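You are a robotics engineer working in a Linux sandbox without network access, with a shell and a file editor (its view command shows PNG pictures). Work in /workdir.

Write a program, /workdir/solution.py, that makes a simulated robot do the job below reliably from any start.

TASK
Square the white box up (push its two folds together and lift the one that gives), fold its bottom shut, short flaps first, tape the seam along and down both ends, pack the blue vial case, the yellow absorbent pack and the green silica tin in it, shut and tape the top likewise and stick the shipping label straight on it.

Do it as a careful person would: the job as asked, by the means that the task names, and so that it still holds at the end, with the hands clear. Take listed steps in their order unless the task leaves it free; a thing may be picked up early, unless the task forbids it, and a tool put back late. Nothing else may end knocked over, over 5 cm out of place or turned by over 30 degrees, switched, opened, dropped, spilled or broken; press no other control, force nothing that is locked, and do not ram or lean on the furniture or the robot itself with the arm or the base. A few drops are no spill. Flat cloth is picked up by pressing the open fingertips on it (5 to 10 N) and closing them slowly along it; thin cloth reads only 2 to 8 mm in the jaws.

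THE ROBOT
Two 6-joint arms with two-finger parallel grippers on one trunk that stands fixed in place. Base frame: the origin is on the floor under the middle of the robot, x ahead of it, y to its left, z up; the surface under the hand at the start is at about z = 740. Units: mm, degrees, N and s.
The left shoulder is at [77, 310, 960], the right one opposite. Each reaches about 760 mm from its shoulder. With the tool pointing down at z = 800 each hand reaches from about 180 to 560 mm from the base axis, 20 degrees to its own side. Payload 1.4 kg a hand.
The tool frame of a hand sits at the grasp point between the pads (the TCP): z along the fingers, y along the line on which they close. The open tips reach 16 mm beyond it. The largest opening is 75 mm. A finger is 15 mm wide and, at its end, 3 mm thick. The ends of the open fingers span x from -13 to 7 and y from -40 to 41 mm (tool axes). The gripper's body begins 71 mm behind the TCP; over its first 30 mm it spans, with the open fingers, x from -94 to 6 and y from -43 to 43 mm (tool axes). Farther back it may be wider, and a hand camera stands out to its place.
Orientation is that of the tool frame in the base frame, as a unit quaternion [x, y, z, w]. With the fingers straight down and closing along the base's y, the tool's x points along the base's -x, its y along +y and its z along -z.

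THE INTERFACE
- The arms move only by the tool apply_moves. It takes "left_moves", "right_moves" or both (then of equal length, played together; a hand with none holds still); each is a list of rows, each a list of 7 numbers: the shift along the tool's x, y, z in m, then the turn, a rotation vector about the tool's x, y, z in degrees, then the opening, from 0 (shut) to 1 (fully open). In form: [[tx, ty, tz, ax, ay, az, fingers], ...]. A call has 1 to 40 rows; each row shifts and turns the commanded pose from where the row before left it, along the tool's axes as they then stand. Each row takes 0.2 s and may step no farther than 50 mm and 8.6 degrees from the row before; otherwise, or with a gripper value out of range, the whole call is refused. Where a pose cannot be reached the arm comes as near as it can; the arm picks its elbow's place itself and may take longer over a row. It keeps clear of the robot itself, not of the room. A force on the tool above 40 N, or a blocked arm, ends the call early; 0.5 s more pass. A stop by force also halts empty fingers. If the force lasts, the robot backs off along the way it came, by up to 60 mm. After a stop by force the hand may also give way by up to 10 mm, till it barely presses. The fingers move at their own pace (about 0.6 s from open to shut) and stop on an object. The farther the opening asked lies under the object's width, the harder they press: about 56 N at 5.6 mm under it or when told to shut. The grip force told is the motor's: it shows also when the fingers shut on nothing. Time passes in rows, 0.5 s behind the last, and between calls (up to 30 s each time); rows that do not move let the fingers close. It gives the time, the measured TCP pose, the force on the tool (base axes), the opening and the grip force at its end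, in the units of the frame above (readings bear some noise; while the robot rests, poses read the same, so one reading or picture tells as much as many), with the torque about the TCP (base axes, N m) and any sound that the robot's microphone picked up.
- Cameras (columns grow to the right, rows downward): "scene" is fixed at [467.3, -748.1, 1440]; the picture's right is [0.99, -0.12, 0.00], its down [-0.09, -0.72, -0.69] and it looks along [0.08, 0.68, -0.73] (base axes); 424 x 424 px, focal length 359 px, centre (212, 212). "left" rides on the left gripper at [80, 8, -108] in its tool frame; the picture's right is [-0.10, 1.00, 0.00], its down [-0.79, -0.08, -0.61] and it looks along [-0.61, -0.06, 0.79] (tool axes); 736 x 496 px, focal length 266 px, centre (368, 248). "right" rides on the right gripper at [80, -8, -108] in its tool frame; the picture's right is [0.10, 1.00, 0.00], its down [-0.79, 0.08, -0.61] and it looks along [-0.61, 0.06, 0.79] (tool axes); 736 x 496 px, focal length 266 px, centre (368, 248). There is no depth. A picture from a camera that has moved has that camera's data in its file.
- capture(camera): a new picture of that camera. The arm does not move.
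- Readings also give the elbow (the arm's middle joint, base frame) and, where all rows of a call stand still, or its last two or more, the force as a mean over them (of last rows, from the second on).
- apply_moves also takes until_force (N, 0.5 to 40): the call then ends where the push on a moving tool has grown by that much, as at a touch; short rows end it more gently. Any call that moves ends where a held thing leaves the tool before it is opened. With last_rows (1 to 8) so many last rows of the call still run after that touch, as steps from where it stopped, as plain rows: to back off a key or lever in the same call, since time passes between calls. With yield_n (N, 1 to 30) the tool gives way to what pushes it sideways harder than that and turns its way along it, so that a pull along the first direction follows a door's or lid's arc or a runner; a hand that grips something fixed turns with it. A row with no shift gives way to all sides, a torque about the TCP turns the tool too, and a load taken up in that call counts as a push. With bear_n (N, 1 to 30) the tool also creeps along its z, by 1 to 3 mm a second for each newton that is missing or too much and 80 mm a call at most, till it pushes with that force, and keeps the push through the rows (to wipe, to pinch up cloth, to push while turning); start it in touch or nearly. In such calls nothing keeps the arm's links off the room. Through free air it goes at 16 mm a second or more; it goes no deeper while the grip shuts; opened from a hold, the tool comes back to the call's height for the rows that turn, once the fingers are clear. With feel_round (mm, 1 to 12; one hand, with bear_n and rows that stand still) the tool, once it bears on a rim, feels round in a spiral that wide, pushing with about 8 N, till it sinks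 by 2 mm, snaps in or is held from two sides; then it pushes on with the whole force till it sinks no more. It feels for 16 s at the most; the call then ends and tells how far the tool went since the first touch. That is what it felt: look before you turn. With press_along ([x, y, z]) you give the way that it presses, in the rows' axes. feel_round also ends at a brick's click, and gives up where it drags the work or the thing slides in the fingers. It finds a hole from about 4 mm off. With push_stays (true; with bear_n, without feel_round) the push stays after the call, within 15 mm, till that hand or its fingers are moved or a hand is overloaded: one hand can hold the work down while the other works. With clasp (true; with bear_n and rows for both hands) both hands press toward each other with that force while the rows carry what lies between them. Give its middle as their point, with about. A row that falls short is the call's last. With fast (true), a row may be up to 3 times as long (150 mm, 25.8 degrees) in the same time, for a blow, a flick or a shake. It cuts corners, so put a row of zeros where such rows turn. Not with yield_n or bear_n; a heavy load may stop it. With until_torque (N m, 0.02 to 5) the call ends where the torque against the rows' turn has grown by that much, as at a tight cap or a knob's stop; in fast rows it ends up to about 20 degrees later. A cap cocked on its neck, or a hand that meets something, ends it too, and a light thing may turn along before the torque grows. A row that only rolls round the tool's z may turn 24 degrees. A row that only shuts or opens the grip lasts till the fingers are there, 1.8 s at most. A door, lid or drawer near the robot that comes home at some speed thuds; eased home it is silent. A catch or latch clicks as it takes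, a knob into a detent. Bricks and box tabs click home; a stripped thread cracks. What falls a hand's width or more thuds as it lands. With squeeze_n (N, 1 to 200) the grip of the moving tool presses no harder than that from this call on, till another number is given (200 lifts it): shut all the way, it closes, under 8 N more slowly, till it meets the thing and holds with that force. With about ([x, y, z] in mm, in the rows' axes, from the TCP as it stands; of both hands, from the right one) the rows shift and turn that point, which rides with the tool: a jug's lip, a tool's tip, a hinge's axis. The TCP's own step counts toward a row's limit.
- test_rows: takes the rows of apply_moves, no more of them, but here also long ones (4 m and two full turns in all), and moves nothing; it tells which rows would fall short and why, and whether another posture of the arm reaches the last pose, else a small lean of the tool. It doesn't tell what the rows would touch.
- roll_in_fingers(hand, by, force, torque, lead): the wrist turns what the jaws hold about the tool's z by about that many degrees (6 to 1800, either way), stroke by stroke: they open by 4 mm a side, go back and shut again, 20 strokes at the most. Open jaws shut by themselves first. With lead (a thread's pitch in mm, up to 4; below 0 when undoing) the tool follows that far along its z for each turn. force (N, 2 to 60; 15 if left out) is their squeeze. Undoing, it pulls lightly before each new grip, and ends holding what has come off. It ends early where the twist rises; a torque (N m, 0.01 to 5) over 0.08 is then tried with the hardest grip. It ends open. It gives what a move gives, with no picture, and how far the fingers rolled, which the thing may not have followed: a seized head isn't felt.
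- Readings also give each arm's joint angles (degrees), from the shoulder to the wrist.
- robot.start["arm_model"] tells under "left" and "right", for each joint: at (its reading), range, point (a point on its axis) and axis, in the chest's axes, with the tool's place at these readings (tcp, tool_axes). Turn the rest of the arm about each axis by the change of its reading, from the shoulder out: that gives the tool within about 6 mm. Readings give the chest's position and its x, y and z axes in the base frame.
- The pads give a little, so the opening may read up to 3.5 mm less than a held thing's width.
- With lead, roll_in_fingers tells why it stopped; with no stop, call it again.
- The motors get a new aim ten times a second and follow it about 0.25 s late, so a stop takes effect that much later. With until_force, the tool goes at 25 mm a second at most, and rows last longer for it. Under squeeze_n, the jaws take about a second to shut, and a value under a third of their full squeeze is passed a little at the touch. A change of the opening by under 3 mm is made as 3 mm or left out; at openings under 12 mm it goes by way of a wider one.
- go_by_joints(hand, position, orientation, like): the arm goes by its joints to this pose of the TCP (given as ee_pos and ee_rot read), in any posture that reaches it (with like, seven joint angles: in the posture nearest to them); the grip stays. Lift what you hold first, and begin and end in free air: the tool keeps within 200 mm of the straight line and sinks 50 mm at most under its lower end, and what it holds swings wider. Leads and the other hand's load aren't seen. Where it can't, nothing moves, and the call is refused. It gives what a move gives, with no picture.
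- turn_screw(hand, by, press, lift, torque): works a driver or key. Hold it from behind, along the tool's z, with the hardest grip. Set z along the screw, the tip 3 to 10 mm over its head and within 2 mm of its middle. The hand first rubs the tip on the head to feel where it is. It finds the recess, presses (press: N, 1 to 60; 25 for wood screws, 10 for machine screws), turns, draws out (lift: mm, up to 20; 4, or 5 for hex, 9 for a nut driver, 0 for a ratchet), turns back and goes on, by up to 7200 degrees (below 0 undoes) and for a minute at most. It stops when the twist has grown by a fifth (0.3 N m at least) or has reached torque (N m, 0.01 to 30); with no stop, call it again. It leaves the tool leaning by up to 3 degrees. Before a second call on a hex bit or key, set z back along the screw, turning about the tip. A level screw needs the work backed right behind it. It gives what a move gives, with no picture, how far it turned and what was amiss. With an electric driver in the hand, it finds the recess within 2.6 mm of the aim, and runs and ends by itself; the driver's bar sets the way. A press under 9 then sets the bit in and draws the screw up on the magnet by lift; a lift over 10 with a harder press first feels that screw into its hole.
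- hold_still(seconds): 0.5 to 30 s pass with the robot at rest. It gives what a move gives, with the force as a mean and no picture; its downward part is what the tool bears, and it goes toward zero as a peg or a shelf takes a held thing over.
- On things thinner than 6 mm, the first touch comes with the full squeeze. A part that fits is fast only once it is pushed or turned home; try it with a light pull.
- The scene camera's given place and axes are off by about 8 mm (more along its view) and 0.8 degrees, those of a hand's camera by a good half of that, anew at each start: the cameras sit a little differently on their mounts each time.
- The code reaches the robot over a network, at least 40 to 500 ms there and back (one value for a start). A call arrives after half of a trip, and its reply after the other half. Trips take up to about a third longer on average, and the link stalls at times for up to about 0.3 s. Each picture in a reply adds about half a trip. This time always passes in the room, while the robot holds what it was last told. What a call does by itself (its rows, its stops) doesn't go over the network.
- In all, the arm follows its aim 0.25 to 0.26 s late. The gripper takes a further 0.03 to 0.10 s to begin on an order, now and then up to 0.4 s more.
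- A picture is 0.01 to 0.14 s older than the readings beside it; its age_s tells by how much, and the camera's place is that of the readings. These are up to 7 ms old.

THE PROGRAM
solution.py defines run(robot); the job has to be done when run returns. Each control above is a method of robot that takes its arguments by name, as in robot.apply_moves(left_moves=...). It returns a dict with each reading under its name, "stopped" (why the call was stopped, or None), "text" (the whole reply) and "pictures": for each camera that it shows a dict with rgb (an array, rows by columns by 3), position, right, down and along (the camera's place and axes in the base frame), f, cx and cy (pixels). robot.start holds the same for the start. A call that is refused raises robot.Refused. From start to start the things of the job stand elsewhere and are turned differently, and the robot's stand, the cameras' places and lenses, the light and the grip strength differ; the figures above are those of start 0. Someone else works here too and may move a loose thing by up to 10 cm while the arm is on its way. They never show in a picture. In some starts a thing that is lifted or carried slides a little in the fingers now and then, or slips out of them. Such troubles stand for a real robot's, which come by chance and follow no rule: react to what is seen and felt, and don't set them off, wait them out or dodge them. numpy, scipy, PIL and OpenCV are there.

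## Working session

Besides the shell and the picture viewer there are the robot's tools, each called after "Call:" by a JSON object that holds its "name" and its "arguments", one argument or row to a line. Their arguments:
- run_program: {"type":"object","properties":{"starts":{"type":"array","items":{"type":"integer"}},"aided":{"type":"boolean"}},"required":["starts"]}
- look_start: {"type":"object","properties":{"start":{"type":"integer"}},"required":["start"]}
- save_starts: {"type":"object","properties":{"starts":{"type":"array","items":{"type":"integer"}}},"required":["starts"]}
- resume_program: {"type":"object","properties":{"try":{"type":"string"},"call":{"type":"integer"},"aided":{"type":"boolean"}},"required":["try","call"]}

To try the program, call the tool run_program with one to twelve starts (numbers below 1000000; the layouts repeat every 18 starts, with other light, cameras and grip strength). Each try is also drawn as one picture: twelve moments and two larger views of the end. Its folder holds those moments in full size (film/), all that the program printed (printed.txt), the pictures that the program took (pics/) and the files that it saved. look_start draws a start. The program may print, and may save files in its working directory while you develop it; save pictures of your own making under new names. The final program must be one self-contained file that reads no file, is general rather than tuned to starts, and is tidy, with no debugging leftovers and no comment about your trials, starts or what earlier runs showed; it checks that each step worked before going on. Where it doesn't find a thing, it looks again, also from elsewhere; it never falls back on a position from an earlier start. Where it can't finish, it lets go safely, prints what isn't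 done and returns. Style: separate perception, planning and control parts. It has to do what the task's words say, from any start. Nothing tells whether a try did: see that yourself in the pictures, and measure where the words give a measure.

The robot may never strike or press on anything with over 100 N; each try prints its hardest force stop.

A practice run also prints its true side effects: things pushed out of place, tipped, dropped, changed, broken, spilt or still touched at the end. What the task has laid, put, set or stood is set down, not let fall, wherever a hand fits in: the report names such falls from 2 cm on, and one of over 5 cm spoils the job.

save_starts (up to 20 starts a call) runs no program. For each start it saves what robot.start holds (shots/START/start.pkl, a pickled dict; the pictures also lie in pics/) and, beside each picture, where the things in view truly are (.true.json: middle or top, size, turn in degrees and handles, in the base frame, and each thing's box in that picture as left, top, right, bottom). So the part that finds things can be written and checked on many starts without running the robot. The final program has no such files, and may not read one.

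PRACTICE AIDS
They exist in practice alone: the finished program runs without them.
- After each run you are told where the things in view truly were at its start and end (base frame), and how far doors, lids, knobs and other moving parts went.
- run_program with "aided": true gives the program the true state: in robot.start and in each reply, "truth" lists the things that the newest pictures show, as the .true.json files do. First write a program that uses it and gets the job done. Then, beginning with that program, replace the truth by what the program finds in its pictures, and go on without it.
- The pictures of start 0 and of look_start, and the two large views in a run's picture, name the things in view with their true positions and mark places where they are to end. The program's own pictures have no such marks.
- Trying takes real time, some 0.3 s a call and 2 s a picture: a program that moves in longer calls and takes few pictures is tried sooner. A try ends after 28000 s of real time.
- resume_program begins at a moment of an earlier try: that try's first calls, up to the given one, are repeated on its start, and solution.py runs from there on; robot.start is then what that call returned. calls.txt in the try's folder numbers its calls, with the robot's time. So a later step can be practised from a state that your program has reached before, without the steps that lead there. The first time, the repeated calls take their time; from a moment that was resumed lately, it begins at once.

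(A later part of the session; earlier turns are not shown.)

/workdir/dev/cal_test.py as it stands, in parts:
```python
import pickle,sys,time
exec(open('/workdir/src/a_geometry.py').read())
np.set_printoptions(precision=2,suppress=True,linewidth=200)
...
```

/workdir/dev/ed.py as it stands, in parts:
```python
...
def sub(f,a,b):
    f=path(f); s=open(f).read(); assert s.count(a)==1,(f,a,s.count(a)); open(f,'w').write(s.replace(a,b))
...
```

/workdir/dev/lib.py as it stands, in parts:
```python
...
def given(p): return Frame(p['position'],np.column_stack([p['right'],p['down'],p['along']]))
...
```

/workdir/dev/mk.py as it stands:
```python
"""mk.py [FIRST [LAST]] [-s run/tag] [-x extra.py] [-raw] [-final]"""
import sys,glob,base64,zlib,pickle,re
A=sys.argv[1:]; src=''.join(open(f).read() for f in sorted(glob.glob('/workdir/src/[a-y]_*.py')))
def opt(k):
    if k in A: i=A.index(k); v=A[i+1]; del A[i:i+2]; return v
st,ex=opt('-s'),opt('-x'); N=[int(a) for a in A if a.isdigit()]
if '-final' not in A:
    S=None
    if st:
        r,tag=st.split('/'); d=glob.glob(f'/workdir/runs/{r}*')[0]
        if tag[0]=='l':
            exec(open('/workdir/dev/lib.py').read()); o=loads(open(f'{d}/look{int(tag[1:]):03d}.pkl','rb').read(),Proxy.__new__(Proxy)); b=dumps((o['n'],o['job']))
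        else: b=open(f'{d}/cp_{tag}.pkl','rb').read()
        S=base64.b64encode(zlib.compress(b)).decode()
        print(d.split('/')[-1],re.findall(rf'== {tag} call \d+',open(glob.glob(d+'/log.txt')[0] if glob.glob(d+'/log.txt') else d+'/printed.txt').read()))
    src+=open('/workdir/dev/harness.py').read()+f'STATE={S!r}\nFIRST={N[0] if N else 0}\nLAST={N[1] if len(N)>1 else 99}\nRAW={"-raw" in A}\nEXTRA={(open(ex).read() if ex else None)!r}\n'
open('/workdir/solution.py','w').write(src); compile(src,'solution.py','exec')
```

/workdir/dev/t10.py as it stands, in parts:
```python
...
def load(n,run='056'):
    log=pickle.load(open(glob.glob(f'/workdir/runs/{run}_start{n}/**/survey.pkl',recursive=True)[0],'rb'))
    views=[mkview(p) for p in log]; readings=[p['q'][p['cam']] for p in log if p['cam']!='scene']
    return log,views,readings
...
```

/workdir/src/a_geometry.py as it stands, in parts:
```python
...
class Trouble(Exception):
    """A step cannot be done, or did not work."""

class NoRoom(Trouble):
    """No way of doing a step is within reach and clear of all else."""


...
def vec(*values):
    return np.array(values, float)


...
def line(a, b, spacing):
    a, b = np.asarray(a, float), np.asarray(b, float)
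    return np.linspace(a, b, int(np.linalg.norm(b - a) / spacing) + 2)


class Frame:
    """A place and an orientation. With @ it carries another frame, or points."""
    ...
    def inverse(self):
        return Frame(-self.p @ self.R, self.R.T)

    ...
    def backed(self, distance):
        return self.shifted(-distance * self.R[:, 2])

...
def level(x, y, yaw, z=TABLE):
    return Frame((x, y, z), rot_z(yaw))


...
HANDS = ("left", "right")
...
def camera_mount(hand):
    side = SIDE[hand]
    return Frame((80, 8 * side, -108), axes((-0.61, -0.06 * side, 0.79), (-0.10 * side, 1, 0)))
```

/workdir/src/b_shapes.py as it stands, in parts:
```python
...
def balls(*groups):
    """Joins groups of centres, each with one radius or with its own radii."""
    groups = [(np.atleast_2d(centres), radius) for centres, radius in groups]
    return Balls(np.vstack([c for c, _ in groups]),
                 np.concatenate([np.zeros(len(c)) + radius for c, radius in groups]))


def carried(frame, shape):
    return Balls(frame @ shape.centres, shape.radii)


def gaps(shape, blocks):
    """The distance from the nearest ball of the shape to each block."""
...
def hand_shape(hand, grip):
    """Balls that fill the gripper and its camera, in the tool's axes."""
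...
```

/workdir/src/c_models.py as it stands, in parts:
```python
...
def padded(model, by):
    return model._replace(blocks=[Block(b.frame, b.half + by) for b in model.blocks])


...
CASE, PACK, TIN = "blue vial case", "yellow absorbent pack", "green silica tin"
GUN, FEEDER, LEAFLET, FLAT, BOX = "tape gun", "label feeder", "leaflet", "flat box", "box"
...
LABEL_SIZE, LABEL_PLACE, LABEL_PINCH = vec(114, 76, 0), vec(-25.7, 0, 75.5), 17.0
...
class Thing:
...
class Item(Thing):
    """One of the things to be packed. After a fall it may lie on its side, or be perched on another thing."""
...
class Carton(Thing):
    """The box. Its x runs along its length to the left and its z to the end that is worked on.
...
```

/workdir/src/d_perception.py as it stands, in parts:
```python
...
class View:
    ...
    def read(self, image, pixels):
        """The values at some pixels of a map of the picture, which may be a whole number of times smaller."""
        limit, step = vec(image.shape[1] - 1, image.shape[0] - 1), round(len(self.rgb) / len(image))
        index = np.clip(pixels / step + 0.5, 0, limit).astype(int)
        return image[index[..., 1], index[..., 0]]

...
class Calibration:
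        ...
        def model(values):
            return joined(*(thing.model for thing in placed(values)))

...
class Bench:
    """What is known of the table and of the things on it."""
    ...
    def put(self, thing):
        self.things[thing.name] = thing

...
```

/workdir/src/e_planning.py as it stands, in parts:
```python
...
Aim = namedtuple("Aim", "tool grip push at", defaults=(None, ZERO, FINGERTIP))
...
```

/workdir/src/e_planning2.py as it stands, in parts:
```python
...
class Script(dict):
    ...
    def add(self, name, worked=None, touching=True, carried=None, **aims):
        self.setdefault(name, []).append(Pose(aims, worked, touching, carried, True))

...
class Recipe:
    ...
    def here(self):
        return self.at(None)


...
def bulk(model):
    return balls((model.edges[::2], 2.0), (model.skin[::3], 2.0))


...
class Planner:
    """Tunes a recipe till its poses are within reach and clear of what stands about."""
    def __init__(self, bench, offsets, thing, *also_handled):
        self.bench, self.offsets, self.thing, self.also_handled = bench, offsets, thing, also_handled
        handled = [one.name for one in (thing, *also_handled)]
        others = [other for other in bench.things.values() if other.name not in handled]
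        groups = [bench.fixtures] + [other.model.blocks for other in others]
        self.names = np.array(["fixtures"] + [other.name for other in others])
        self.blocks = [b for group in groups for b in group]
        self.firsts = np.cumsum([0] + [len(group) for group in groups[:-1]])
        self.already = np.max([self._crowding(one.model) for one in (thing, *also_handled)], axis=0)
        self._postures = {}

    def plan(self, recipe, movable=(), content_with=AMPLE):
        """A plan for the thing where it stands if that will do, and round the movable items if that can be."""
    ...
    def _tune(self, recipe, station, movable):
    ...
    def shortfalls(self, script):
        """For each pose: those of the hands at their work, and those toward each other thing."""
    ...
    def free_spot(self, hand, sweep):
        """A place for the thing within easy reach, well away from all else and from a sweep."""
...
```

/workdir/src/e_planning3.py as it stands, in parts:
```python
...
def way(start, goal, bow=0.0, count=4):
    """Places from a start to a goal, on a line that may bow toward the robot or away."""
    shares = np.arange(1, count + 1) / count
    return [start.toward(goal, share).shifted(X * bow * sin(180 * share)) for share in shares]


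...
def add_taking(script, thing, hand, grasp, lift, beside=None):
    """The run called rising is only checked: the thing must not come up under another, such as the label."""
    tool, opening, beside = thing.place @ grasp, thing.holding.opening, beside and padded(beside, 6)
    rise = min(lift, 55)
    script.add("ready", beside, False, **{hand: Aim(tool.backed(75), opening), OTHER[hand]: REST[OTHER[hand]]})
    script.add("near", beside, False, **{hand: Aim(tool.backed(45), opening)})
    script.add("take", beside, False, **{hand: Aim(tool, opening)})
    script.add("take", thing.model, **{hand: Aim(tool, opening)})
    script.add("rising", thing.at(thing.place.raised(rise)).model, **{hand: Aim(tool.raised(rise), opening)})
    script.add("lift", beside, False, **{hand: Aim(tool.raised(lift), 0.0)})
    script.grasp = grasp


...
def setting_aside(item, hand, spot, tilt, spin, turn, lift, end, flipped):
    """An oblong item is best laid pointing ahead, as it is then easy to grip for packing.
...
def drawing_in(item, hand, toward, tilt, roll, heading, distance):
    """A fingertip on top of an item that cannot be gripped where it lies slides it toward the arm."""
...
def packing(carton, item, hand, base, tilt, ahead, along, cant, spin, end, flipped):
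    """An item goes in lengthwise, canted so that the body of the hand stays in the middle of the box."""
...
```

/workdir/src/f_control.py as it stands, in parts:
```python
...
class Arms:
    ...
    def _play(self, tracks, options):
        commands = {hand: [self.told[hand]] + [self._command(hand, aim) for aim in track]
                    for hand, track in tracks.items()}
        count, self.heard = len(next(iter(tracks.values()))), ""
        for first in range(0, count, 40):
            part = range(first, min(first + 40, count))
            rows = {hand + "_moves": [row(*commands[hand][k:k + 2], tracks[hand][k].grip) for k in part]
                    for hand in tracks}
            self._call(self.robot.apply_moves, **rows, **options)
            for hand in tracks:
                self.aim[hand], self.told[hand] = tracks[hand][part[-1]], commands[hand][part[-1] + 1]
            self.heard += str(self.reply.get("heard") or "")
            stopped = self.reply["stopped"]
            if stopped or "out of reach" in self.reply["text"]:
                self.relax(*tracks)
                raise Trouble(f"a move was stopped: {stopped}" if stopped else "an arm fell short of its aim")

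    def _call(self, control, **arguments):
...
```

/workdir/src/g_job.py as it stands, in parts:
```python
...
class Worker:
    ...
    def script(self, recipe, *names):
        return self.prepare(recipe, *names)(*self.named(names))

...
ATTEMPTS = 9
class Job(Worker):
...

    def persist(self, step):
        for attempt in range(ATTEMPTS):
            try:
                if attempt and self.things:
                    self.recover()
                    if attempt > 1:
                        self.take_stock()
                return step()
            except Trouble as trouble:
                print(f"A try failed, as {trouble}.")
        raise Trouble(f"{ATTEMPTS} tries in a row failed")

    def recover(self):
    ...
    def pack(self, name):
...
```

View /workdir/v/a.png

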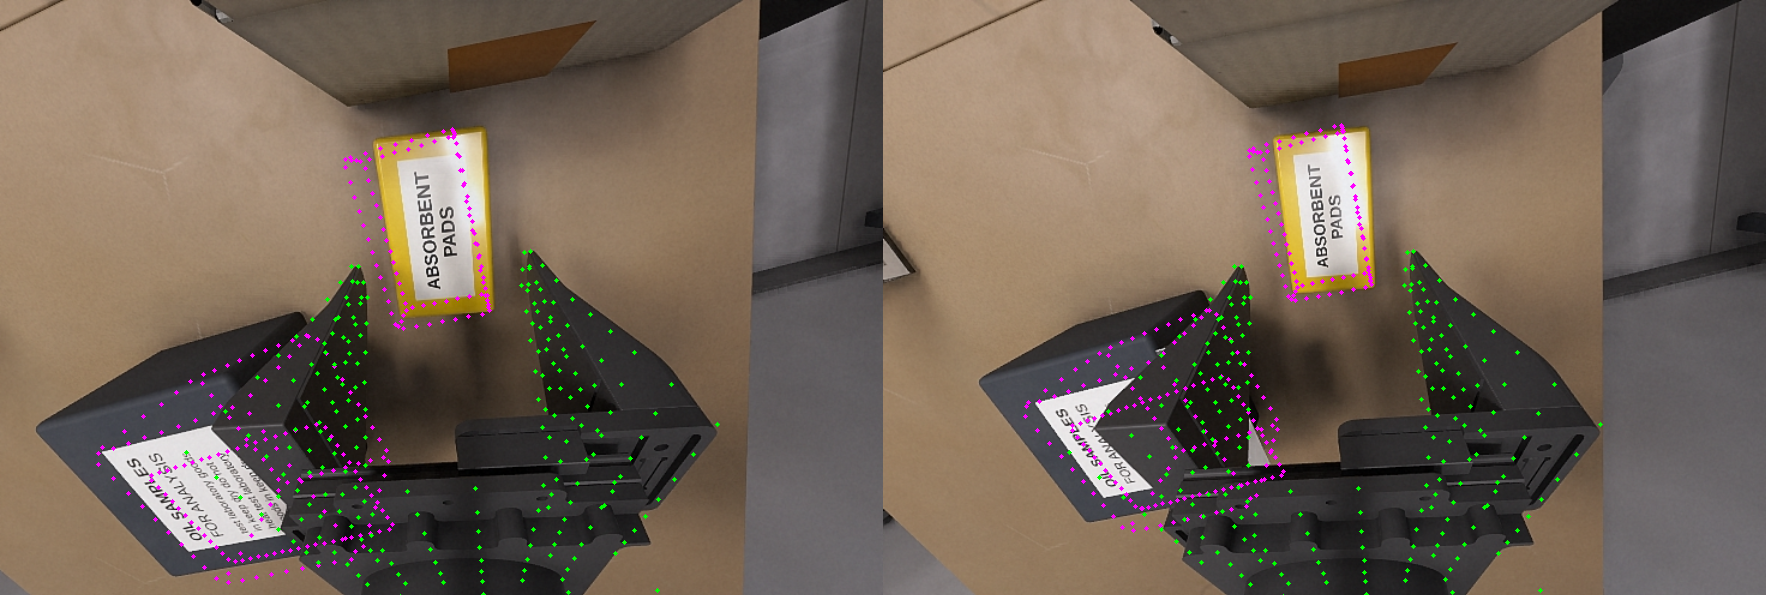

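```bash
cd /workdir && ls dev && grep -n "def padded" -A6 src/*.py && grep -n "class Bench" -A45 src/d_perception.py && grep -n "def packing" -B4 -A32 src/e_planning3.py && cat > dev/t.py <<'E'
exec(open('/workdir/dev/lib.py').read())
import os,json
d='/workdir/runs/164_start184/pics/'
feeder=Thing(FEEDER,level(641,240,0)); pack=Item(PACK,level(490,149,-100))
p=json.load(open(d+'452_left.json')); cam=given(p)
px=np.array([(374,141),(485,127),(493,310),(399,318),(102,452),(190,551),(37,428),(175,575)])/1.2
cands=np.vstack([pack.place@vec(*[(a*45,b*26,30) for a in(-1,1) for b in (-1,1)]),
  feeder.place@(LABEL_PLACE+vec(*[(57,b*38,0) for b in (-1,1)])), feeder.place@vec(*[(4.7+53.5,b*59,73) for b in (-1,1)])])
def proj(cam,P):
    c=cam.inverse@P; return c[:,:2]/c[:,2:]*p['f']+[p['cx'],p['cy']]
P=cands[cdist(px,proj(cam,cands)).argmin(1)]
from scipy.optimize import least_squares
mv=lambda x:cam@Frame(x[:3],Rotation.from_rotvec(x[3:]/100).as_matrix())
r=least_squares(lambda x:(proj(mv(x),P[:6])-px[:6]).ravel(),np.zeros(6)); print(r.x,r.fun)
tool=mv(r.x)@camera_mount('left').inverse; print(tool.p,tool.R.round(2).tolist())
sections = ((16, -12, 3), (-19, -33, 10), (-45, -55, 19), (-68, -94, 27)); pts=[]
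for lo,up in zip(sections,sections[1:]):
    for z,fin,t in np.linspace(lo,up,25): pts+=[line((fin,y,z),(6,y,z),2) for y in np.linspace(0,t,8)]
F=np.vstack(pts)+vec(0,37.5,0); dense=balls((F,0),(F*vec(1,-1,1),0))
for back in (0,-15,-30,-45):
    print(back,'model',gaps(carried(tool.backed(back),hand_shape('left',1.0)),feeder.model.blocks),'dense',gaps(carried(tool.backed(back),dense),feeder.model.blocks))
E
OMP_NUM_THREADS=1 python dev/t.py
```

```text
bench1.pkl
bench13.pkl
bench14.pkl
bench4.pkl
bench8.pkl
boxlib.py
cal_test.py
calba.py
calba2.py
calba3.py
calfit.py
calfree.pkl
calmatch.pkl
calposes.pkl
cam.py
camerr.py
collect.py
cover.py
cover2.py
crop.py
dry.py
dry1.py
drystubs.py
dryx.py
e1.py
e10.py
e11.py
e2.py
e3.py
e4.py
e5.py
e6.py
e7.py
e8.py
e9.py
ed.py
ends.py
endsheet.py
fake.py
feet.py
fitkin.py
flapcurves.py
flapcurves0.pkl
flapcurves1.pkl
flapdata.pkl
flapdata.py
geo.py
graze.py
gunlib.py
gunortho.py
harness.py
jumps.py
kin.py
last
layouts.pkl
layouts.py
lib.py
lib0.py
liftstat.py
liftstat2.py
lint.py
m.py
mem.py
memlog.sh
mk
mk.py
mont.py
ortho.py
perch.py
pick_poses.py
rel.py
reloc.py
search1.py
search2.py
search3.py
sheet.py
shifts.py
shiftstat.py
shiftstat2.py
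slides.py
stiff.py
stow.py
t.py
t1.py
t10.py
t11.py
t12.py
t13.py
t14.py
t15.py
t16.py
t2.py
t3.py
t4.py
t5.py
t6.py
t7.py
t8.py
t9.py
tapes.py
top.py
tp.py
truecams.pkl
two.py
view.py
vl.py
win.py
x0.py
x1.py
x2.py
x3.py
x4.py
x5.py
x6.py
src/c_models.py:60:def padded(model, by):
src/c_models.py-61-    return model._replace(blocks=[Block(b.frame, b.half + by) for b in model.blocks])
src/c_models.py-62-
src/c_models.py-63-
src/c_models.py-64-def skin_of(model):
src/c_models.py-65-    return model._replace(edges=model.edges[:0], tangents=model.tangents[:0])
src/c_models.py-66-
510:class Bench:
511-    """What is known of the table and of the things on it."""
512-
513-    def __init__(self):
514-        self.things = {}
515-        self.near, self.right, self.left = GRID_X[0], GRID_Y[0], GRID_Y[-1]
516-
517-    @property
518-    def table(self):
519-        return block((self.near + 400, (self.left + self.right) / 2, TABLE - 50), (800, self.left - self.right, 100))
520-
521-    @property
522-    def floor(self):
523-        """The floor round the table, over which nothing is to be carried."""
524-        return [block((x, y, 0), (2000, 2000, 100))
525-                for x, y in ((self.near - 1000, 0), (500, self.right - 1000), (500, self.left + 1000))]
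526-
527-    @property
528-    def fixtures(self):
529-        """The trunk, and the wall that may stand at the table's left edge."""
530-        return [*TRUNK, block((self.near + 200, self.left + 90, TABLE + 400), (1400, 200, 1000))]
531-
532-    def blocks(self, *without):
533-        """Everything that stands on the table or about it."""
534-        things = [thing for name, thing in self.things.items() if name not in without]
535-        return self.fixtures + [b for thing in things for b in thing.model.blocks]
536-
537-    def put(self, thing):
538-        self.things[thing.name] = thing
539-
540-    def inset(self, points):
541-        """How far points lie inside the table's edges."""
542-        x, y = points[..., 0], points[..., 1]
543-        return np.minimum(x - self.near, np.minimum(y - self.right, self.left - y))
544-
545-    def measure_table(self, views):
546-        bare = colour_map(views, ["table"], 0, TRUNK) > 0.45
547-        rows, columns = np.flatnonzero(bare.sum(1) > 30), np.flatnonzero(bare.sum(0) > 12)
548-        if not len(rows) or not len(columns):
549-            raise Trouble("the table is not to be seen")
550-        self.near, self.right, self.left = GRID_X[rows[0]], GRID_Y[columns[0]], GRID_Y[columns[-1]]
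551-
552-    def spot(self, name, views, raised=0.0):
553-        """Where on the table the thing's colours show best, if anywhere."""
554-        colours, height, width = CLUES[name][:3]
555-        within = self.inset(GRID) > 25 * (name in (FEEDER, LEAFLET, BOX))
515-
516-@recipe(station=((360, 420, 480), (-170, 0, 150), (55, 90, 125)),
517-        tilt=(0, 10, 30), ahead=(-10, 5, 20), along=(-7, 0, 7), cant=(13, 15, 17), spin=(-100, 0, 100),
518-        end=[0, 180], flipped=[False, True])
519:def packing(carton, item, hand, base, tilt, ahead, along, cant, spin, end, flipped):
520-    """An item goes in lengthwise, canted so that the body of the hand stays in the middle of the box."""
521-    script, width, across = Script(), item.size[1], STOWAGE[item.name]
522-    grasp = item_grasp(item, tilt, ahead, flipped, end, spin)
523-    add_taking(script, item, hand, grasp, 60, carton.solid)
524-    heading = spin - item.place.yaw if item.is_round else end
525-    R = rot_x(np.sign(across) * cant) @ rot_z(90 + 90 * SIDE[hand] - heading)
526-
527-    def add(name, height, share, play):
528-        place = Frame((along, across * share, FLOOR + base + width / 2 * sin(cant) + height), R)
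529-        script.add(name, carton.model, share == 1,
530-                   **{hand: Aim(carton.frame @ place @ grasp, (width + play) / FULL_OPENING)})
531-
532-    clear = LONG_HINGE + FLAP + 14 - FLOOR - base
533-    add("above", clear, 0, 0)
534-    for height, share in ((95 - base, 0.45), (50 - base, 1), (0, 1)):
535-        add("lower", height, share, 0)
536-    for height, share in ((30, 1), (105 - base, 0.45), (clear, 0)):
537-        add("leave", height, share, 9)
538-    return script
539-
540-
541-@recipe(spin=(-50, 0, 50), nod=(-18, 0, 18), pan=(-24, 0, 24), height=(285, 305, 335), hand=list(HANDS))
542-def peering(carton, spin, nod, pan, height, hand):
543-    """A hand's camera looks down into the open box."""
544-    script, R = Script(), rot_z(spin + 90 - 90 * SIDE[hand]) @ rot_x(nod) @ rot_y(pan) @ DOWN
545-    tool = Frame(carton.frame @ (UP * height), R) @ camera_mount(hand).inverse
546-    script.add("ready", carton.solid, False, **{**REST, hand: Aim(tool, 1.0)})
547-    return script
548-
549-
550-PINCHING_TIP = vec(-3, 0, 16)
551-
[-0.4 18.9  1.7  9.5 -2.9 -7.5] [ -4.1   7.4  -7.8  -1.2   6.4   1.5   5.8   4.4 -13.1 -20.2  15.8   8.2]
[491.1 171.2 802.9] [[-0.27, -0.96, -0.01], [-0.88, 0.25, -0.4], [0.39, -0.1, -0.92]]
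0 model [26.   7.8] dense [26.   7.1]
-15 model [15.7  0.6] dense [15.7  0. ]
-30 model [13.2 -1.6] dense [13.2  0. ]
-45 model [13.3 -0.7] dense [13.3  1.4]
```

```bash
cd /workdir && cat dev/dry.py; cat dev/drystubs.py; cat dev/ed.py; grep -n "add_taking\|Planner(" src/*.py
```

```text
"""whole job on a perfect follower, from the true layouts: dry.py N... [-f FIRST]"""
exec(open('/workdir/dev/lib.py').read())
sys.path.insert(0,'/workdir/dev'); import fake,os
os.chdir('/tmp')
def load_bench(b,n):
    if n[0]=='r':
        o=loads(open(glob.glob(f'/workdir/runs/{n[1:]}*/cp_1.pkl')[0],'rb').read())[1].bench; b.near,b.right,b.left=o.near,o.right,o.left; b.things.update(o.things); print(b.near,b.right,b.left,[show(t) for t in b.things.values()]); return
    b.near,b.right,b.left,T=pickle.load(open(f'/workdir/dev/bench{n}.pkl','rb'))
    for k,v in T.items(): b.put(thing_at(k,level(*v)))
WHY_SHIFT=True; instrument(); start=pickle.load(open('/workdir/shots/4/start.pkl','rb'))
Worker.glance=lambda s,name,*a,**k: name in s.things
Eyes.look=lambda s,*a,**k: []
snap=lambda *a:0
pick=Worker.pick_up
def pick2(s,name,hand,*a,**k):
    R_.robot.floor[hand]=HOLDING[name].width; pick(s,name,hand,*a,**k)
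Worker.pick_up=pick2
grip=Arms.grip
def grip2(s,squeeze=None,**g):
    for h,v in g.items():
        if v>0.05: R_.robot.floor[h]=0
    grip(s,squeeze,**g)
Arms.grip=grip2
if os.path.exists('/workdir/dev/drystubs.py'): exec(open('/workdir/dev/drystubs.py').read())
for n in sys.argv[1:]:
    R_=Proxy(fake.make(globals(),start)); JOB=job=Job(R_); load_bench(job.bench,n); print('START',n,flush=True); t0=time.time()
    job.arms.travel(TRUNK,**postured(SURVEY[-1],HANDS))
    try:
        for k,(what,step) in list(enumerate(job.steps()))[1:]:
            print('==',k,what,R_.n,round(R_.clock),flush=True); loads(dumps((R_.n,JOB))); step()
        print('DONE',n,R_.n,round(R_.clock),round(time.time()-t0))
    except Exception: print('BROKE',n,traceback.format_exc()[-300:])
rf=Route.find
def rf2(s,*a,**k):
    t=time.process_time()
    try: w=rf(s,*a,**k)
    except Trouble: print('   ROUTE FAIL',s.hand,s.ends,s.margin); raise
    if time.process_time()-t>3: print(f'   route {s.hand} {time.process_time()-t:.0f}s',len(w),s.ends)
    return w
Route.find=rf2
Bench.find=lambda s,name,*a: name in s.things
fit_across=lambda *a:3
share_coloured=lambda p,c,*a:0 if c=='pale' or len(p)==len(UNDER_LABEL) else 1
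def lf(s):
    recipe=s.prepare(opening.given(height=UPPER_LAYER),FLAT); sc=recipe(s.things[FLAT]); s.arms.follow(sc['sound']+sc['take']+sc['lift'],4); s.things.pop(FLAT); return sc
Job.lift_fold=lf
slide_in_jaws=lambda *a:0
_pl=Arms._play
def _pl2(s,*a): _pl(s,*a); s.heard='rip'
Arms._play=_pl2
crept=lambda c,*a:c
Arms.miss=lambda s,h: np.zeros(3)
def path(f): return '/workdir/src/'+f.replace('src/','').replace('.py','')+'.py'
def sub(f,a,b):
    f=path(f); s=open(f).read(); assert s.count(a)==1,(f,a,s.count(a)); open(f,'w').write(s.replace(a,b))
def cut(f,a,b,new):
    f=path(f); s=open(f).read(); assert s.count(a)==1,(f,a,s.count(a)); i=s.index(a); j=s.index(b,i) if b else len(s); open(f,'w').write(s[:i]+new+s[j:])
src/e_planning3.py:404:def add_taking(script, thing, hand, grasp, lift, beside=None):
src/e_planning3.py:419:    add_taking(script, thing, hand, grasp, lift, beside)
src/e_planning3.py:504:    add_taking(script, gun, "right", WORKING_GRASP, 60)
src/e_planning3.py:523:    add_taking(script, item, hand, grasp, 60, carton.solid)
src/g_job.py:37:        return Planner(self.bench, self.arms.offsets, *things)
```

```bash
cd /workdir && cat > dev/lab.py <<'E'
exec(open('/workdir/dev/lib.py').read())
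rng=np.random.default_rng(1); off={h:np.zeros(6) for h in HANDS}
n=bad=none=0; t0=time.time()
for k in range(int(sys.argv[1])):
    b=Bench(); b.near,b.right,b.left=330,-640,620
    feeder=Thing(FEEDER,level(641,240,0)); b.put(feeder)
    pack=Item(PACK,level(490+rng.normal()*8,149+rng.normal()*10,-100+rng.normal()*6)); b.put(pack)
    box=Carton(BOX,level(440+rng.normal()*10,-60+rng.normal()*15,90+rng.normal()*8),tip=0.0,bottom_shut=True); b.put(box)
    n+=1
    try: plan=Planner(b,off,box,pack).plan(packing.given(hand='left',base=0).here())
    except NoRoom: none+=1; print(k,'no room'); continue
    tool=plan.script['take'][-1].aims['left'].tool
    g=min(gaps(carried(tool.backed(x),hand_shape('left',1.0)),feeder.model.blocks).min() for x in np.arange(0,76,2.))
    bad+=g<1.5; print(k,round(plan.worst,1),'gap on the way',round(g,1),{a:round(float(v),0) for a,v in plan.values.items() if a in('tilt','ahead','end','flipped')})
print(n,'bad',bad,'none',none,round(time.time()-t0))
E
export OMP_NUM_THREADS=1; python dev/lab.py 24
```

```text
0 no room
1 no room
2 no room
3 no room
4 no room
5 no room
6 no room
7 no room
8 no room
9 no room
10 no room
11 no room
12 no room
13 no room
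14 no room
15 no room
16 no room
17 no room
18 no room
19 no room
20 no room
21 no room
22 no room
23 no room
24 bad 0 none 24 88
```

```bash
cd /workdir && grep -n "^class Carton" -A50 src/c_models.py | head -80; cat > dev/t.py <<'E'
exec(open('/workdir/dev/lib.py').read())
import json
d='/workdir/runs/164_start184/pics/'
for f,pts in (('452_left',[(350,105),(665,50),(374,141),(485,127)]),):
    p=json.load(open(d+f+'.json')); cam=given(p)
    for k,(u,v) in enumerate(np.array(pts)/1.2):
        r=cam.R@vec((u-p['cx'])/p['f'],(v-p['cy'])/p['f'],1); z=740 if k<2 else 770; print(cam.p+r*(z-cam.p[2])/r[2])
E
OMP_NUM_THREADS=1 python dev/t.py
```

```text
248:class Carton(Thing):
249-    """The box. Its x runs along its length to the left and its z to the end that is worked on.
250-
251-    place: the frame on the table under its middle, with x along the box
252-    tip: 0 with that end up, 90 with it toward the robot, 180 with it down
253-    lean: how far the walls are out of square
254-    flaps: how far that end's left, right, near and far flaps are folded in
255-    in_doubt: the flaps that have been worked on since they were last seen
256-    """
257-    tip: float = 0.0
258-    lean: float = 0.0
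259-    flaps: tuple = UPRIGHT
260-    bottom_shut: bool = False
261-    in_doubt: tuple = ()
262-
263-    @property
264-    def depth(self):
265-        """How far the end that points down lies from the middle."""
266-        return LID if self.bottom_shut and self.tip < 90 else LONG_HINGE + FLAP
267-
268-    @property
269-    def is_limp(self):
270-        """Whether it stands with no flap folded, so that a push easily shears it."""
271-        return self.tip == 0 and not self.bottom_shut and max(self.flaps) < 45
272-
273-    @cached_property
274-    def attitude(self):
275-        half_width = HALF_CARD + HALF_WIDTH * cos(self.lean)
276-        return Frame(UP * (half_width * abs(sin(self.tip)) + self.depth * abs(cos(self.tip))), rot_x(-self.tip))
277-
278-    @property
279-    def frame(self):
280-        return self.place @ self.attitude
281-
282-    @property
283-    def top(self):
284-        """The frame in the middle of the shut flaps of a standing box."""
285-        return self.frame @ Frame(UP * LID)
286-
287-    def hinge(self, flap, angle):
288-        """The frame on the hinge of a flap that is folded in by an angle, with z along the flap and y outward."""
289-        return self.frame @ walls(self.lean)[flap] @ Frame(UP * HINGE_HEIGHT[flap], rot_x(angle))
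290-
291-    def folded(self, angle, *flaps):
292-        return replace(self, flaps=tuple(float(angle) if k in flaps else old for k, old in enumerate(self.flaps)))
293-
294-    def expected(self, angle, *flaps):
295-        return replace(self.folded(angle, *flaps), in_doubt=flaps)
296-
297-    def surrounds(self, thing):
298-        return bool(np.all(np.abs(self.place.inverse @ thing.place.p)[:2] < (HALF_LENGTH, HALF_WIDTH)))
[501.1  73.5 740. ]
[354.7 115.8 740. ]
[490.6  99.4 770. ]
[443.2 114.4 770. ]
```

```bash
cd /workdir && cat > dev/t.py <<'E'
exec(open('/workdir/dev/lib.py').read())
off={h:np.zeros(6) for h in HANDS}
for by,px in ((-12,490),(-12,486),(-60,490),(-30,484)):
    b=Bench(); b.near,b.right,b.left=330,-640,620
    feeder=Thing(FEEDER,level(641,240,0)); b.put(feeder)
    pack=Item(PACK,level(px,149,-100)); b.put(pack)
    box=Carton(BOX,level(426,by,81),tip=0.0,bottom_shut=True); b.put(box)
    P=Planner(b,off,box,pack)
    plan=P._tune(packing.given(hand='left',base=0),None,())
    own,oth=P.shortfalls(plan.script); print(by,px,plan.worst,plan.values); print(own.max(0),own.max(1),oth.max(0),P.names)
    P=Planner(b,off,pack)
    try:
        spot=P.free_spot('left',bulk(box.model))
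        plan=P._tune(setting_aside.given(hand='left',spot=spot),None,()); print('aside',plan.worst,plan.values)
        tool=plan.script['take'][-1].aims['left'].tool; print(tool.p,tool.R.round(2).tolist())
        print([round(gaps(carried(tool.backed(x),hand_shape('left',1.0)),feeder.model.blocks).min(),1) for x in np.arange(0,76,7.5)])
    except Trouble as t: print(t)
E
OMP_NUM_THREADS=1 python dev/t.py
```

```text
-12 490 27.5916712371695 {'tilt': np.float64(18.619495975027547), 'ahead': np.float64(20.0), 'along': np.float64(-5.399800626282645), 'cant': np.float64(13.0), 'spin': np.float64(0.0), 'end': 0, 'flipped': True}
[20.4  0.  27.6  0.   0.   0.   0.   0.   0.   0.   0. ] [ 0.  14.6 27.6  0.   0.   0.  20.4  6.8  7.7 11.5  7.7  6.8 20.4] [0. 6.] ['fixtures' 'label feeder']
aside 11.897930360790985 {'tilt': np.float64(12.256953861844295), 'spin': np.float64(-16.950447466392216), 'turn': np.float64(90.0), 'lift': np.float64(93.11008573866933), 'end': 180, 'flipped': False}
[490. 149. 760.] [[-0.17, -0.98, 0.03], [-0.97, 0.17, 0.16], [-0.16, 0.0, -0.99]]
[np.float64(12.2), np.float64(18.9), np.float64(23.1), np.float64(28.7), np.float64(33.0), np.float64(38.4), np.float64(43.1), np.float64(48.3), np.float64(53.0), np.float64(56.6), np.float64(61.0)]
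-12 486 27.433888395896545 {'tilt': np.float64(18.82498239671603), 'ahead': np.float64(20.0), 'along': np.float64(-6.4334388186550555), 'cant': np.float64(13.0), 'spin': np.float64(0.0), 'end': 0, 'flipped': True}
[20.1  0.  27.4  0.   0.   0.   0.   0.   0.   0.   0. ] [ 0.  14.5 27.4  0.   0.   0.  20.1  6.9  7.8 11.   7.8  6.9 20.1] [0.  4.2] ['fixtures' 'label feeder']
aside 11.540685952650005 {'tilt': np.float64(18.600048653199014), 'spin': np.float64(0.0), 'turn': np.float64(-43.507501879631704), 'lift': np.float64(50.89361864166729), 'end': 0, 'flipped': True}
[486. 149. 760.] [[-0.16, -0.98, -0.06], [-0.93, 0.17, -0.31], [0.32, 0.0, -0.95]]
[np.float64(7.4), np.float64(0.3), np.float64(2.3), np.float64(0.1), np.float64(2.7), np.float64(6.0), np.float64(9.7), np.float64(13.8), np.float64(18.4), np.float64(22.3), np.float64(26.0)]
-60 490 26.04929835615576 {'tilt': np.float64(21.58539370726002), 'ahead': np.float64(20.0), 'along': np.float64(-5.832731693529562), 'cant': np.float64(13.0), 'spin': np.float64(0.0), 'end': 0, 'flipped': True}
[26.   0.  19.7  0.   0.   0.   0.   0.   0.   0.   0. ] [ 0.   0.   0.   0.   0.   0.  26.  11.  12.  19.7 12.  11.  26. ] [0. 7.] ['fixtures' 'label feeder']
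aside 3.656866814871229 {'tilt': np.float64(8.087957623108577), 'spin': np.float64(-9.407750680959984), 'turn': np.float64(90.0), 'lift': np.float64(26.146204314295865), 'end': 0, 'flipped': False}
[490. 149. 760.] [[0.17, 0.98, -0.02], [0.98, -0.17, -0.1], [-0.11, 0.0, -0.99]]
[np.float64(46.3), np.float64(51.3), np.float64(51.9), np.float64(52.1), np.float64(52.2), np.float64(52.5), np.float64(52.9), np.float64(53.5), np.float64(53.7), np.float64(54.0), np.float64(54.7)]
-30 484 21.203217107081382 {'tilt': np.float64(23.136083941227973), 'ahead': np.float64(20.0), 'along': np.float64(-7.0), 'cant': np.float64(13.0), 'spin': np.float64(0.0), 'end': 0, 'flipped': True}
[15.8  0.  21.2  0.   0.   0.   0.   0.   0.   0.   0. ] [ 0.   0.  11.2  0.   0.   0.  15.8  8.3  9.3 21.2 13.5  8.3 15.8] [0.  5.7] ['fixtures' 'label feeder']
aside 7.021593790446104 {'tilt': np.float64(17.44254716129882), 'spin': np.float64(0.0), 'turn': np.float64(-38.31937508202933), 'lift': np.float64(43.37410357149845), 'end': 0, 'flipped': True}
[484. 149. 760.] [[-0.17, -0.98, -0.05], [-0.94, 0.17, -0.3], [0.3, 0.0, -0.95]]
[np.float64(6.0), np.float64(1.2), np.float64(0.2), np.float64(1.6), np.float64(4.7), np.float64(8.5), np.float64(12.3), np.float64(16.3), np.float64(20.9), np.float64(25.0), np.float64(28.8)]
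```

```bash
cd /workdir && cp -r src src_164 && cp dev/t.py dev/t17.py && cat > dev/t.py <<'E'
exec(open('/workdir/dev/ed.py').read())
sub('e_planning3','''    script.add("take", beside, False, **{hand: Aim(tool, opening)})
    script.add("take", thing.model''','''    for back in (30, 15, 0):
        script.add("take", beside, False, **{hand: Aim(tool.backed(back), opening)})
    script.add("take", thing.model''')
sub('e_planning3','''    """The run called rising is only checked: the thing must not come up under another, such as the label."""''',
'''    """The way down is given in short steps, so that nothing as thin as the label can lie unnoticed between two.

    The run called rising is only checked: the thing must not come up under another.
    """''')
sub('a_geometry','''class NoRoom(Trouble):''','''class Blocked(Trouble):
    """An arm has met something on its way."""


class NoRoom(Trouble):''')
sub('d_perception','''    """What is known of the table and of the things on it."""

    def __init__(self):
        self.things = {}
''','''    """What is known of the table and of the things on it. The berth is the extra room that things are given."""

    def __init__(self):
        self.things, self.berth = {}, 0.0
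''')
sub('e_planning2','''[other.model.blocks for other in others]''','''[padded(other.model, bench.berth).blocks for other in others]''')
sub('f_control','''                raise Trouble(f"a move was stopped: {stopped}" if stopped else "an arm fell short of its aim")
''','''                if not stopped:
                    raise Trouble("an arm fell short of its aim")
                raise (Trouble if "held thing" in stopped else Blocked)(f"a move was stopped: {stopped}")
''')
sub('g_job','''    def persist(self, step):
        for attempt in range(ATTEMPTS):''','''    def persist(self, step):
        """Tries a step till it works. After a blocked move it keeps farther from things, so as to find another way."""
        self.bench.berth = 0.0
        for attempt in range(ATTEMPTS):''')
sub('g_job','''                print(f"A try failed, as {trouble}.")
''','''                print(f"A try failed, as {trouble}.")
                self.bench.berth = self.bench.berth + 5 if isinstance(trouble, Blocked) else 0.0
''')
E
export OMP_NUM_THREADS=1; python dev/t.py && python dev/lint.py && cat > dev/lab.py <<'E'
import sys
src=open('/workdir/dev/lib.py').read().replace('/workdir/src/','/workdir/'+sys.argv[1]+'/'); exec(src)
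rng=np.random.default_rng(1); off={h:np.zeros(6) for h in HANDS}
n=bad=none=0; t0=time.time(); out=[]
for k in range(40):
    b=Bench(); b.near,b.right,b.left=330,-640,620
    feeder=Thing(FEEDER,level(641,240,0)); b.put(feeder)
    pack=Item(PACK,level(486+rng.normal()*5,149+rng.normal()*5,-100+rng.normal()*4)); b.put(pack)
    box=Carton(BOX,level(426+rng.normal()*6,-25+rng.normal()*8,81+rng.normal()*3),tip=0.0,bottom_shut=True); b.put(box)
    n+=1; P=Planner(b,off,pack)
    try: plan=P.plan(setting_aside.given(hand='left',spot=P.free_spot('left',bulk(box.model))))
    except NoRoom:
        none+=1
        try: out.append('draw %.1f'%P.plan(drawing_in.given(hand='left')).worst)
        except NoRoom: out.append('STUCK')
        continue
    tool=plan.script['take'][-1].aims['left'].tool
    g=min(gaps(carried(tool.backed(x),hand_shape('left',1.0)),feeder.model.blocks).min() for x in np.arange(0,76,1.))
    bad+=g<2; out.append('%.1f/%.0f'%(plan.worst,g))
print(sys.argv[1],n,'through the label',bad,'no room',none,round(time.time()-t0),out)
E
(python dev/lab.py src_164 & python dev/lab.py src; wait)
```

```text
unused []
dups []
3105 lines
src_164 40 through the label 16 no room 24 104 ['draw 0.2', '7.1/0', '6.6/0', 'draw 0.5', 'draw 0.7', 'draw 1.1', '6.4/0', 'draw 0.1', 'draw 1.0', '7.3/0', 'draw 0.8', 'draw 0.8', '7.0/0', '7.5/0', 'draw 0.1', 'draw 1.3', 'draw 0.0', 'draw 0.0', 'draw 0.0', '7.5/0', 'draw 0.1', '6.9/0', '7.1/0', 'draw 0.6', 'draw 0.0', 'draw 0.3', 'draw 0.3', 'draw 0.6', '6.6/0', '6.5/0', 'draw 0.7', 'draw 0.1', 'draw 0.3', '6.8/0', '7.2/0', '7.1/0', '6.8/0', 'draw 0.0', '6.0/0', 'draw 0.0']
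src 40 through the label 0 no room 40 129 ['draw 0.2', 'draw 0.0', 'draw 0.0', 'draw 0.5', 'draw 0.7', 'draw 1.1', 'draw 0.0', 'draw 0.1', 'draw 1.0', 'draw 0.0', 'draw 0.8', 'draw 0.8', 'draw 0.0', 'draw 0.0', 'draw 0.1', 'draw 1.3', 'draw 0.0', 'draw 0.0', 'draw 0.0', 'draw 0.1', 'draw 0.1', 'draw 1.2', 'draw 0.0', 'draw 0.6', 'draw 0.0', 'draw 0.3', 'draw 0.3', 'draw 0.6', 'draw 0.0', 'draw 0.8', 'draw 0.7', 'draw 0.1', 'draw 0.3', 'draw 0.0', 'draw 0.0', 'draw 1.2', 'draw 0.1', 'draw 0.0', 'draw 0.8', 'draw 0.0']
```

```bash
cd /workdir && export OMP_NUM_THREADS=1 && python dev/mk.py -final && diff final_164.py solution.py; awk 'length>120' solution.py | wc -l; (nohup python dev/dry.py 1 4 8 13 14 > /tmp/dry.txt 2>&1 &) ; sleep 1; echo started
```

```text
21a22,25
> class Blocked(Trouble):
>     """An arm has met something on its way."""
> 
> 
1125c1129
<     """What is known of the table and of the things on it."""
---
>     """What is known of the table and of the things on it. The berth is the extra room that things are given."""
1128c1132
<         self.things = {}
---
>         self.things, self.berth = {}, 0.0
1487c1491
<         groups = [bench.fixtures] + [other.model.blocks for other in others]
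---
>         groups = [bench.fixtures] + [padded(other.model, bench.berth).blocks for other in others]
2039c2043,2046
<     """The run called rising is only checked: the thing must not come up under another, such as the label."""
---
>     """The way down is given in short steps, so that nothing as thin as the label can lie unnoticed between two.
> 
>     The run called rising is only checked: the thing must not come up under another.
>     """
2044c2051,2052
<     script.add("take", beside, False, **{hand: Aim(tool, opening)})
---
>     for back in (30, 15, 0):
>         script.add("take", beside, False, **{hand: Aim(tool.backed(back), opening)})
2437c2445,2447
<                 raise Trouble(f"a move was stopped: {stopped}" if stopped else "an arm fell short of its aim")
---
>                 if not stopped:
>                     raise Trouble("an arm fell short of its aim")
>                 raise (Trouble if "held thing" in stopped else Blocked)(f"a move was stopped: {stopped}")
2714a2725,2726
>         """Tries a step till it works. After a blocked move it keeps farther from things, so as to find another way."""
>         self.bench.berth = 0.0
2723a2736
>                 self.bench.berth = self.bench.berth + 5 if isinstance(trouble, Blocked) else 0.0
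0
started
```

Call:
{"name": "run_program", "arguments": {
  "starts": [184]
}}

```text
start 184: the program ran to its end; ended at 1705 s after 711 calls; force stops 0; side effects: none; picture: runs/165_start184/film.png
truly, at the start (base frame, mm): white box middle [495.0, -25.0, 742.0], turned -90.0 degrees; blue vial case middle [490.0, 277.0, 759.0], turned 91.0 degrees; white box inside top [450.0, -25.0, 818.0], turned -90.0 degrees; yellow absorbent pack middle [490.0, 149.0, 755.0], turned -100.0 degrees; green silica tin middle [400.0, -365.0, 758.0], turned -90.0 degrees; shipping label middle [615.0, 240.0, 815.0], turned -90.0 degrees; white box back bottom flap middle [406.0, -175.0, 751.0], turned to 0.0 degrees (shut 90.0, open 0.0); white box right bottom flap middle [410.0, -210.0, 744.0], turned to -0.0 degrees (shut 90.0, open 0.0); white box front bottom flap middle [406.0, -25.0, 742.0], turned to 0.0 degrees (shut 90.0, open 0.0); white box left bottom flap middle [410.0, 10.0, 748.0], turned to 0.0 degrees (shut 90.0, open 0.0); white box back wall middle [495.0, -175.0, 751.0], turned to 178.0 degrees (shut 90.0, open 0.0); white box right wall middle [495.0, -210.0, 744.0], turned to 2.0 degrees (shut 90.0, open 0.0); white box left wall middle [495.0, 10.0, 748.0], turned to 2.0 degrees (shut 90.0, open 0.0); white box back top flap middle [584.0, -175.0, 751.0], turned to 0.0 degrees (shut 90.0, open 0.0); white box right top flap middle [580.0, -210.0, 744.0], turned to -0.0 degrees (shut 90.0, open 0.0); white box front top flap middle [584.0, -25.0, 742.0], turned to 0.0 degrees (shut 90.0, open 0.0)
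truly, at the end (base frame, mm): white box middle [554.0, -118.0, 792.0], turned -46.0 degrees; shipping label middle [479.0, -194.0, 845.0], turned -136.0 degrees; white box back top flap middle [473.0, -201.0, 843.0], turned to 90.3 degrees (shut 90.0, open 0.0); white box left top flap middle [449.0, -119.0, 839.0], turned to 90.0 degrees (shut 90.0, open 0.0); white box back wall middle [446.0, -227.0, 792.0], turned to 91.2 degrees (shut 90.0, open 0.0); white box left wall middle [422.0, -93.0, 792.0], turned to 88.8 degrees (shut 90.0, open 0.0); white box front top flap middle [527.0, -145.0, 843.0], turned to 90.2 degrees (shut 90.0, open 0.0); white box right top flap middle [551.0, -226.0, 839.0], turned to 90.0 degrees (shut 90.0, open 0.0); white box right wall middle [578.0, -253.0, 792.0], turned to 88.8 degrees (shut 90.0, open 0.0); red tape gun middle [523.0, -446.0, 769.0], turned 10.0 degrees; label feeder middle [641.0, 240.0, 777.0], turned -90.0 degrees
truly, parts that move: white box back bottom flap turns from 90 (shut) to 0 (open) degrees: 0 at the start, 0 to 90.3 on the way, 90 at the end; white box right bottom flap turns from 90 (shut) to 0 (open) degrees: -0 at the start, -2.1 to 137.2 on the way, 89.7 at the end; white box front bottom flap turns from 90 (shut) to 0 (open) degrees: 0 at the start, 0 to 90.3 on the way, 90 at the end; white box left bottom flap turns from 90 (shut) to 0 (open) degrees: 0 at the start, -1.3 to 151.6 on the way, 89.7 at the end; white box back wall turns from 90 (shut) to 0 (open) degrees: 178 at the start, 45.4 to 178 on the way, 91.2 at the end; white box right wall turns from 90 (shut) to 0 (open) degrees: 2 at the start, 2 to 134.6 on the way, 88.8 at the end; white box left wall turns from 90 (shut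) to 0 (open) degrees: 2 at the start, 2 to 134.6 on the way, 88.8 at the end; white box back top flap turns from 90 (shut) to 0 (open) degrees: 0 at the start, 0 to 90.3 on the way, 90.3 at the end
A try failed, as the yellow absorbent pack has been moved.
The box is packed, taped and labelled.
```

```bash
cd /workdir; grep -E "^(START|DONE|BROKE)" -A0 /tmp/dry.txt; pgrep -fa dry.py; cmp solution.py runs/165_start184/solution.py && echo same; cp solution.py final_165.py; cp -r src src_165; free -m | head -2
```

```text
START 1
--
DONE 1 367 914 87
START 4
--
DONE 4 384 955 110
START 8
--
DONE 8 361 895 94
START 13
--
DONE 13 382 932 109
START 14
--
DONE 14 368 919 152
same
               total        used        free      shared  buff/cache   available
Mem:            3984         310        3727          13         141        3674
```

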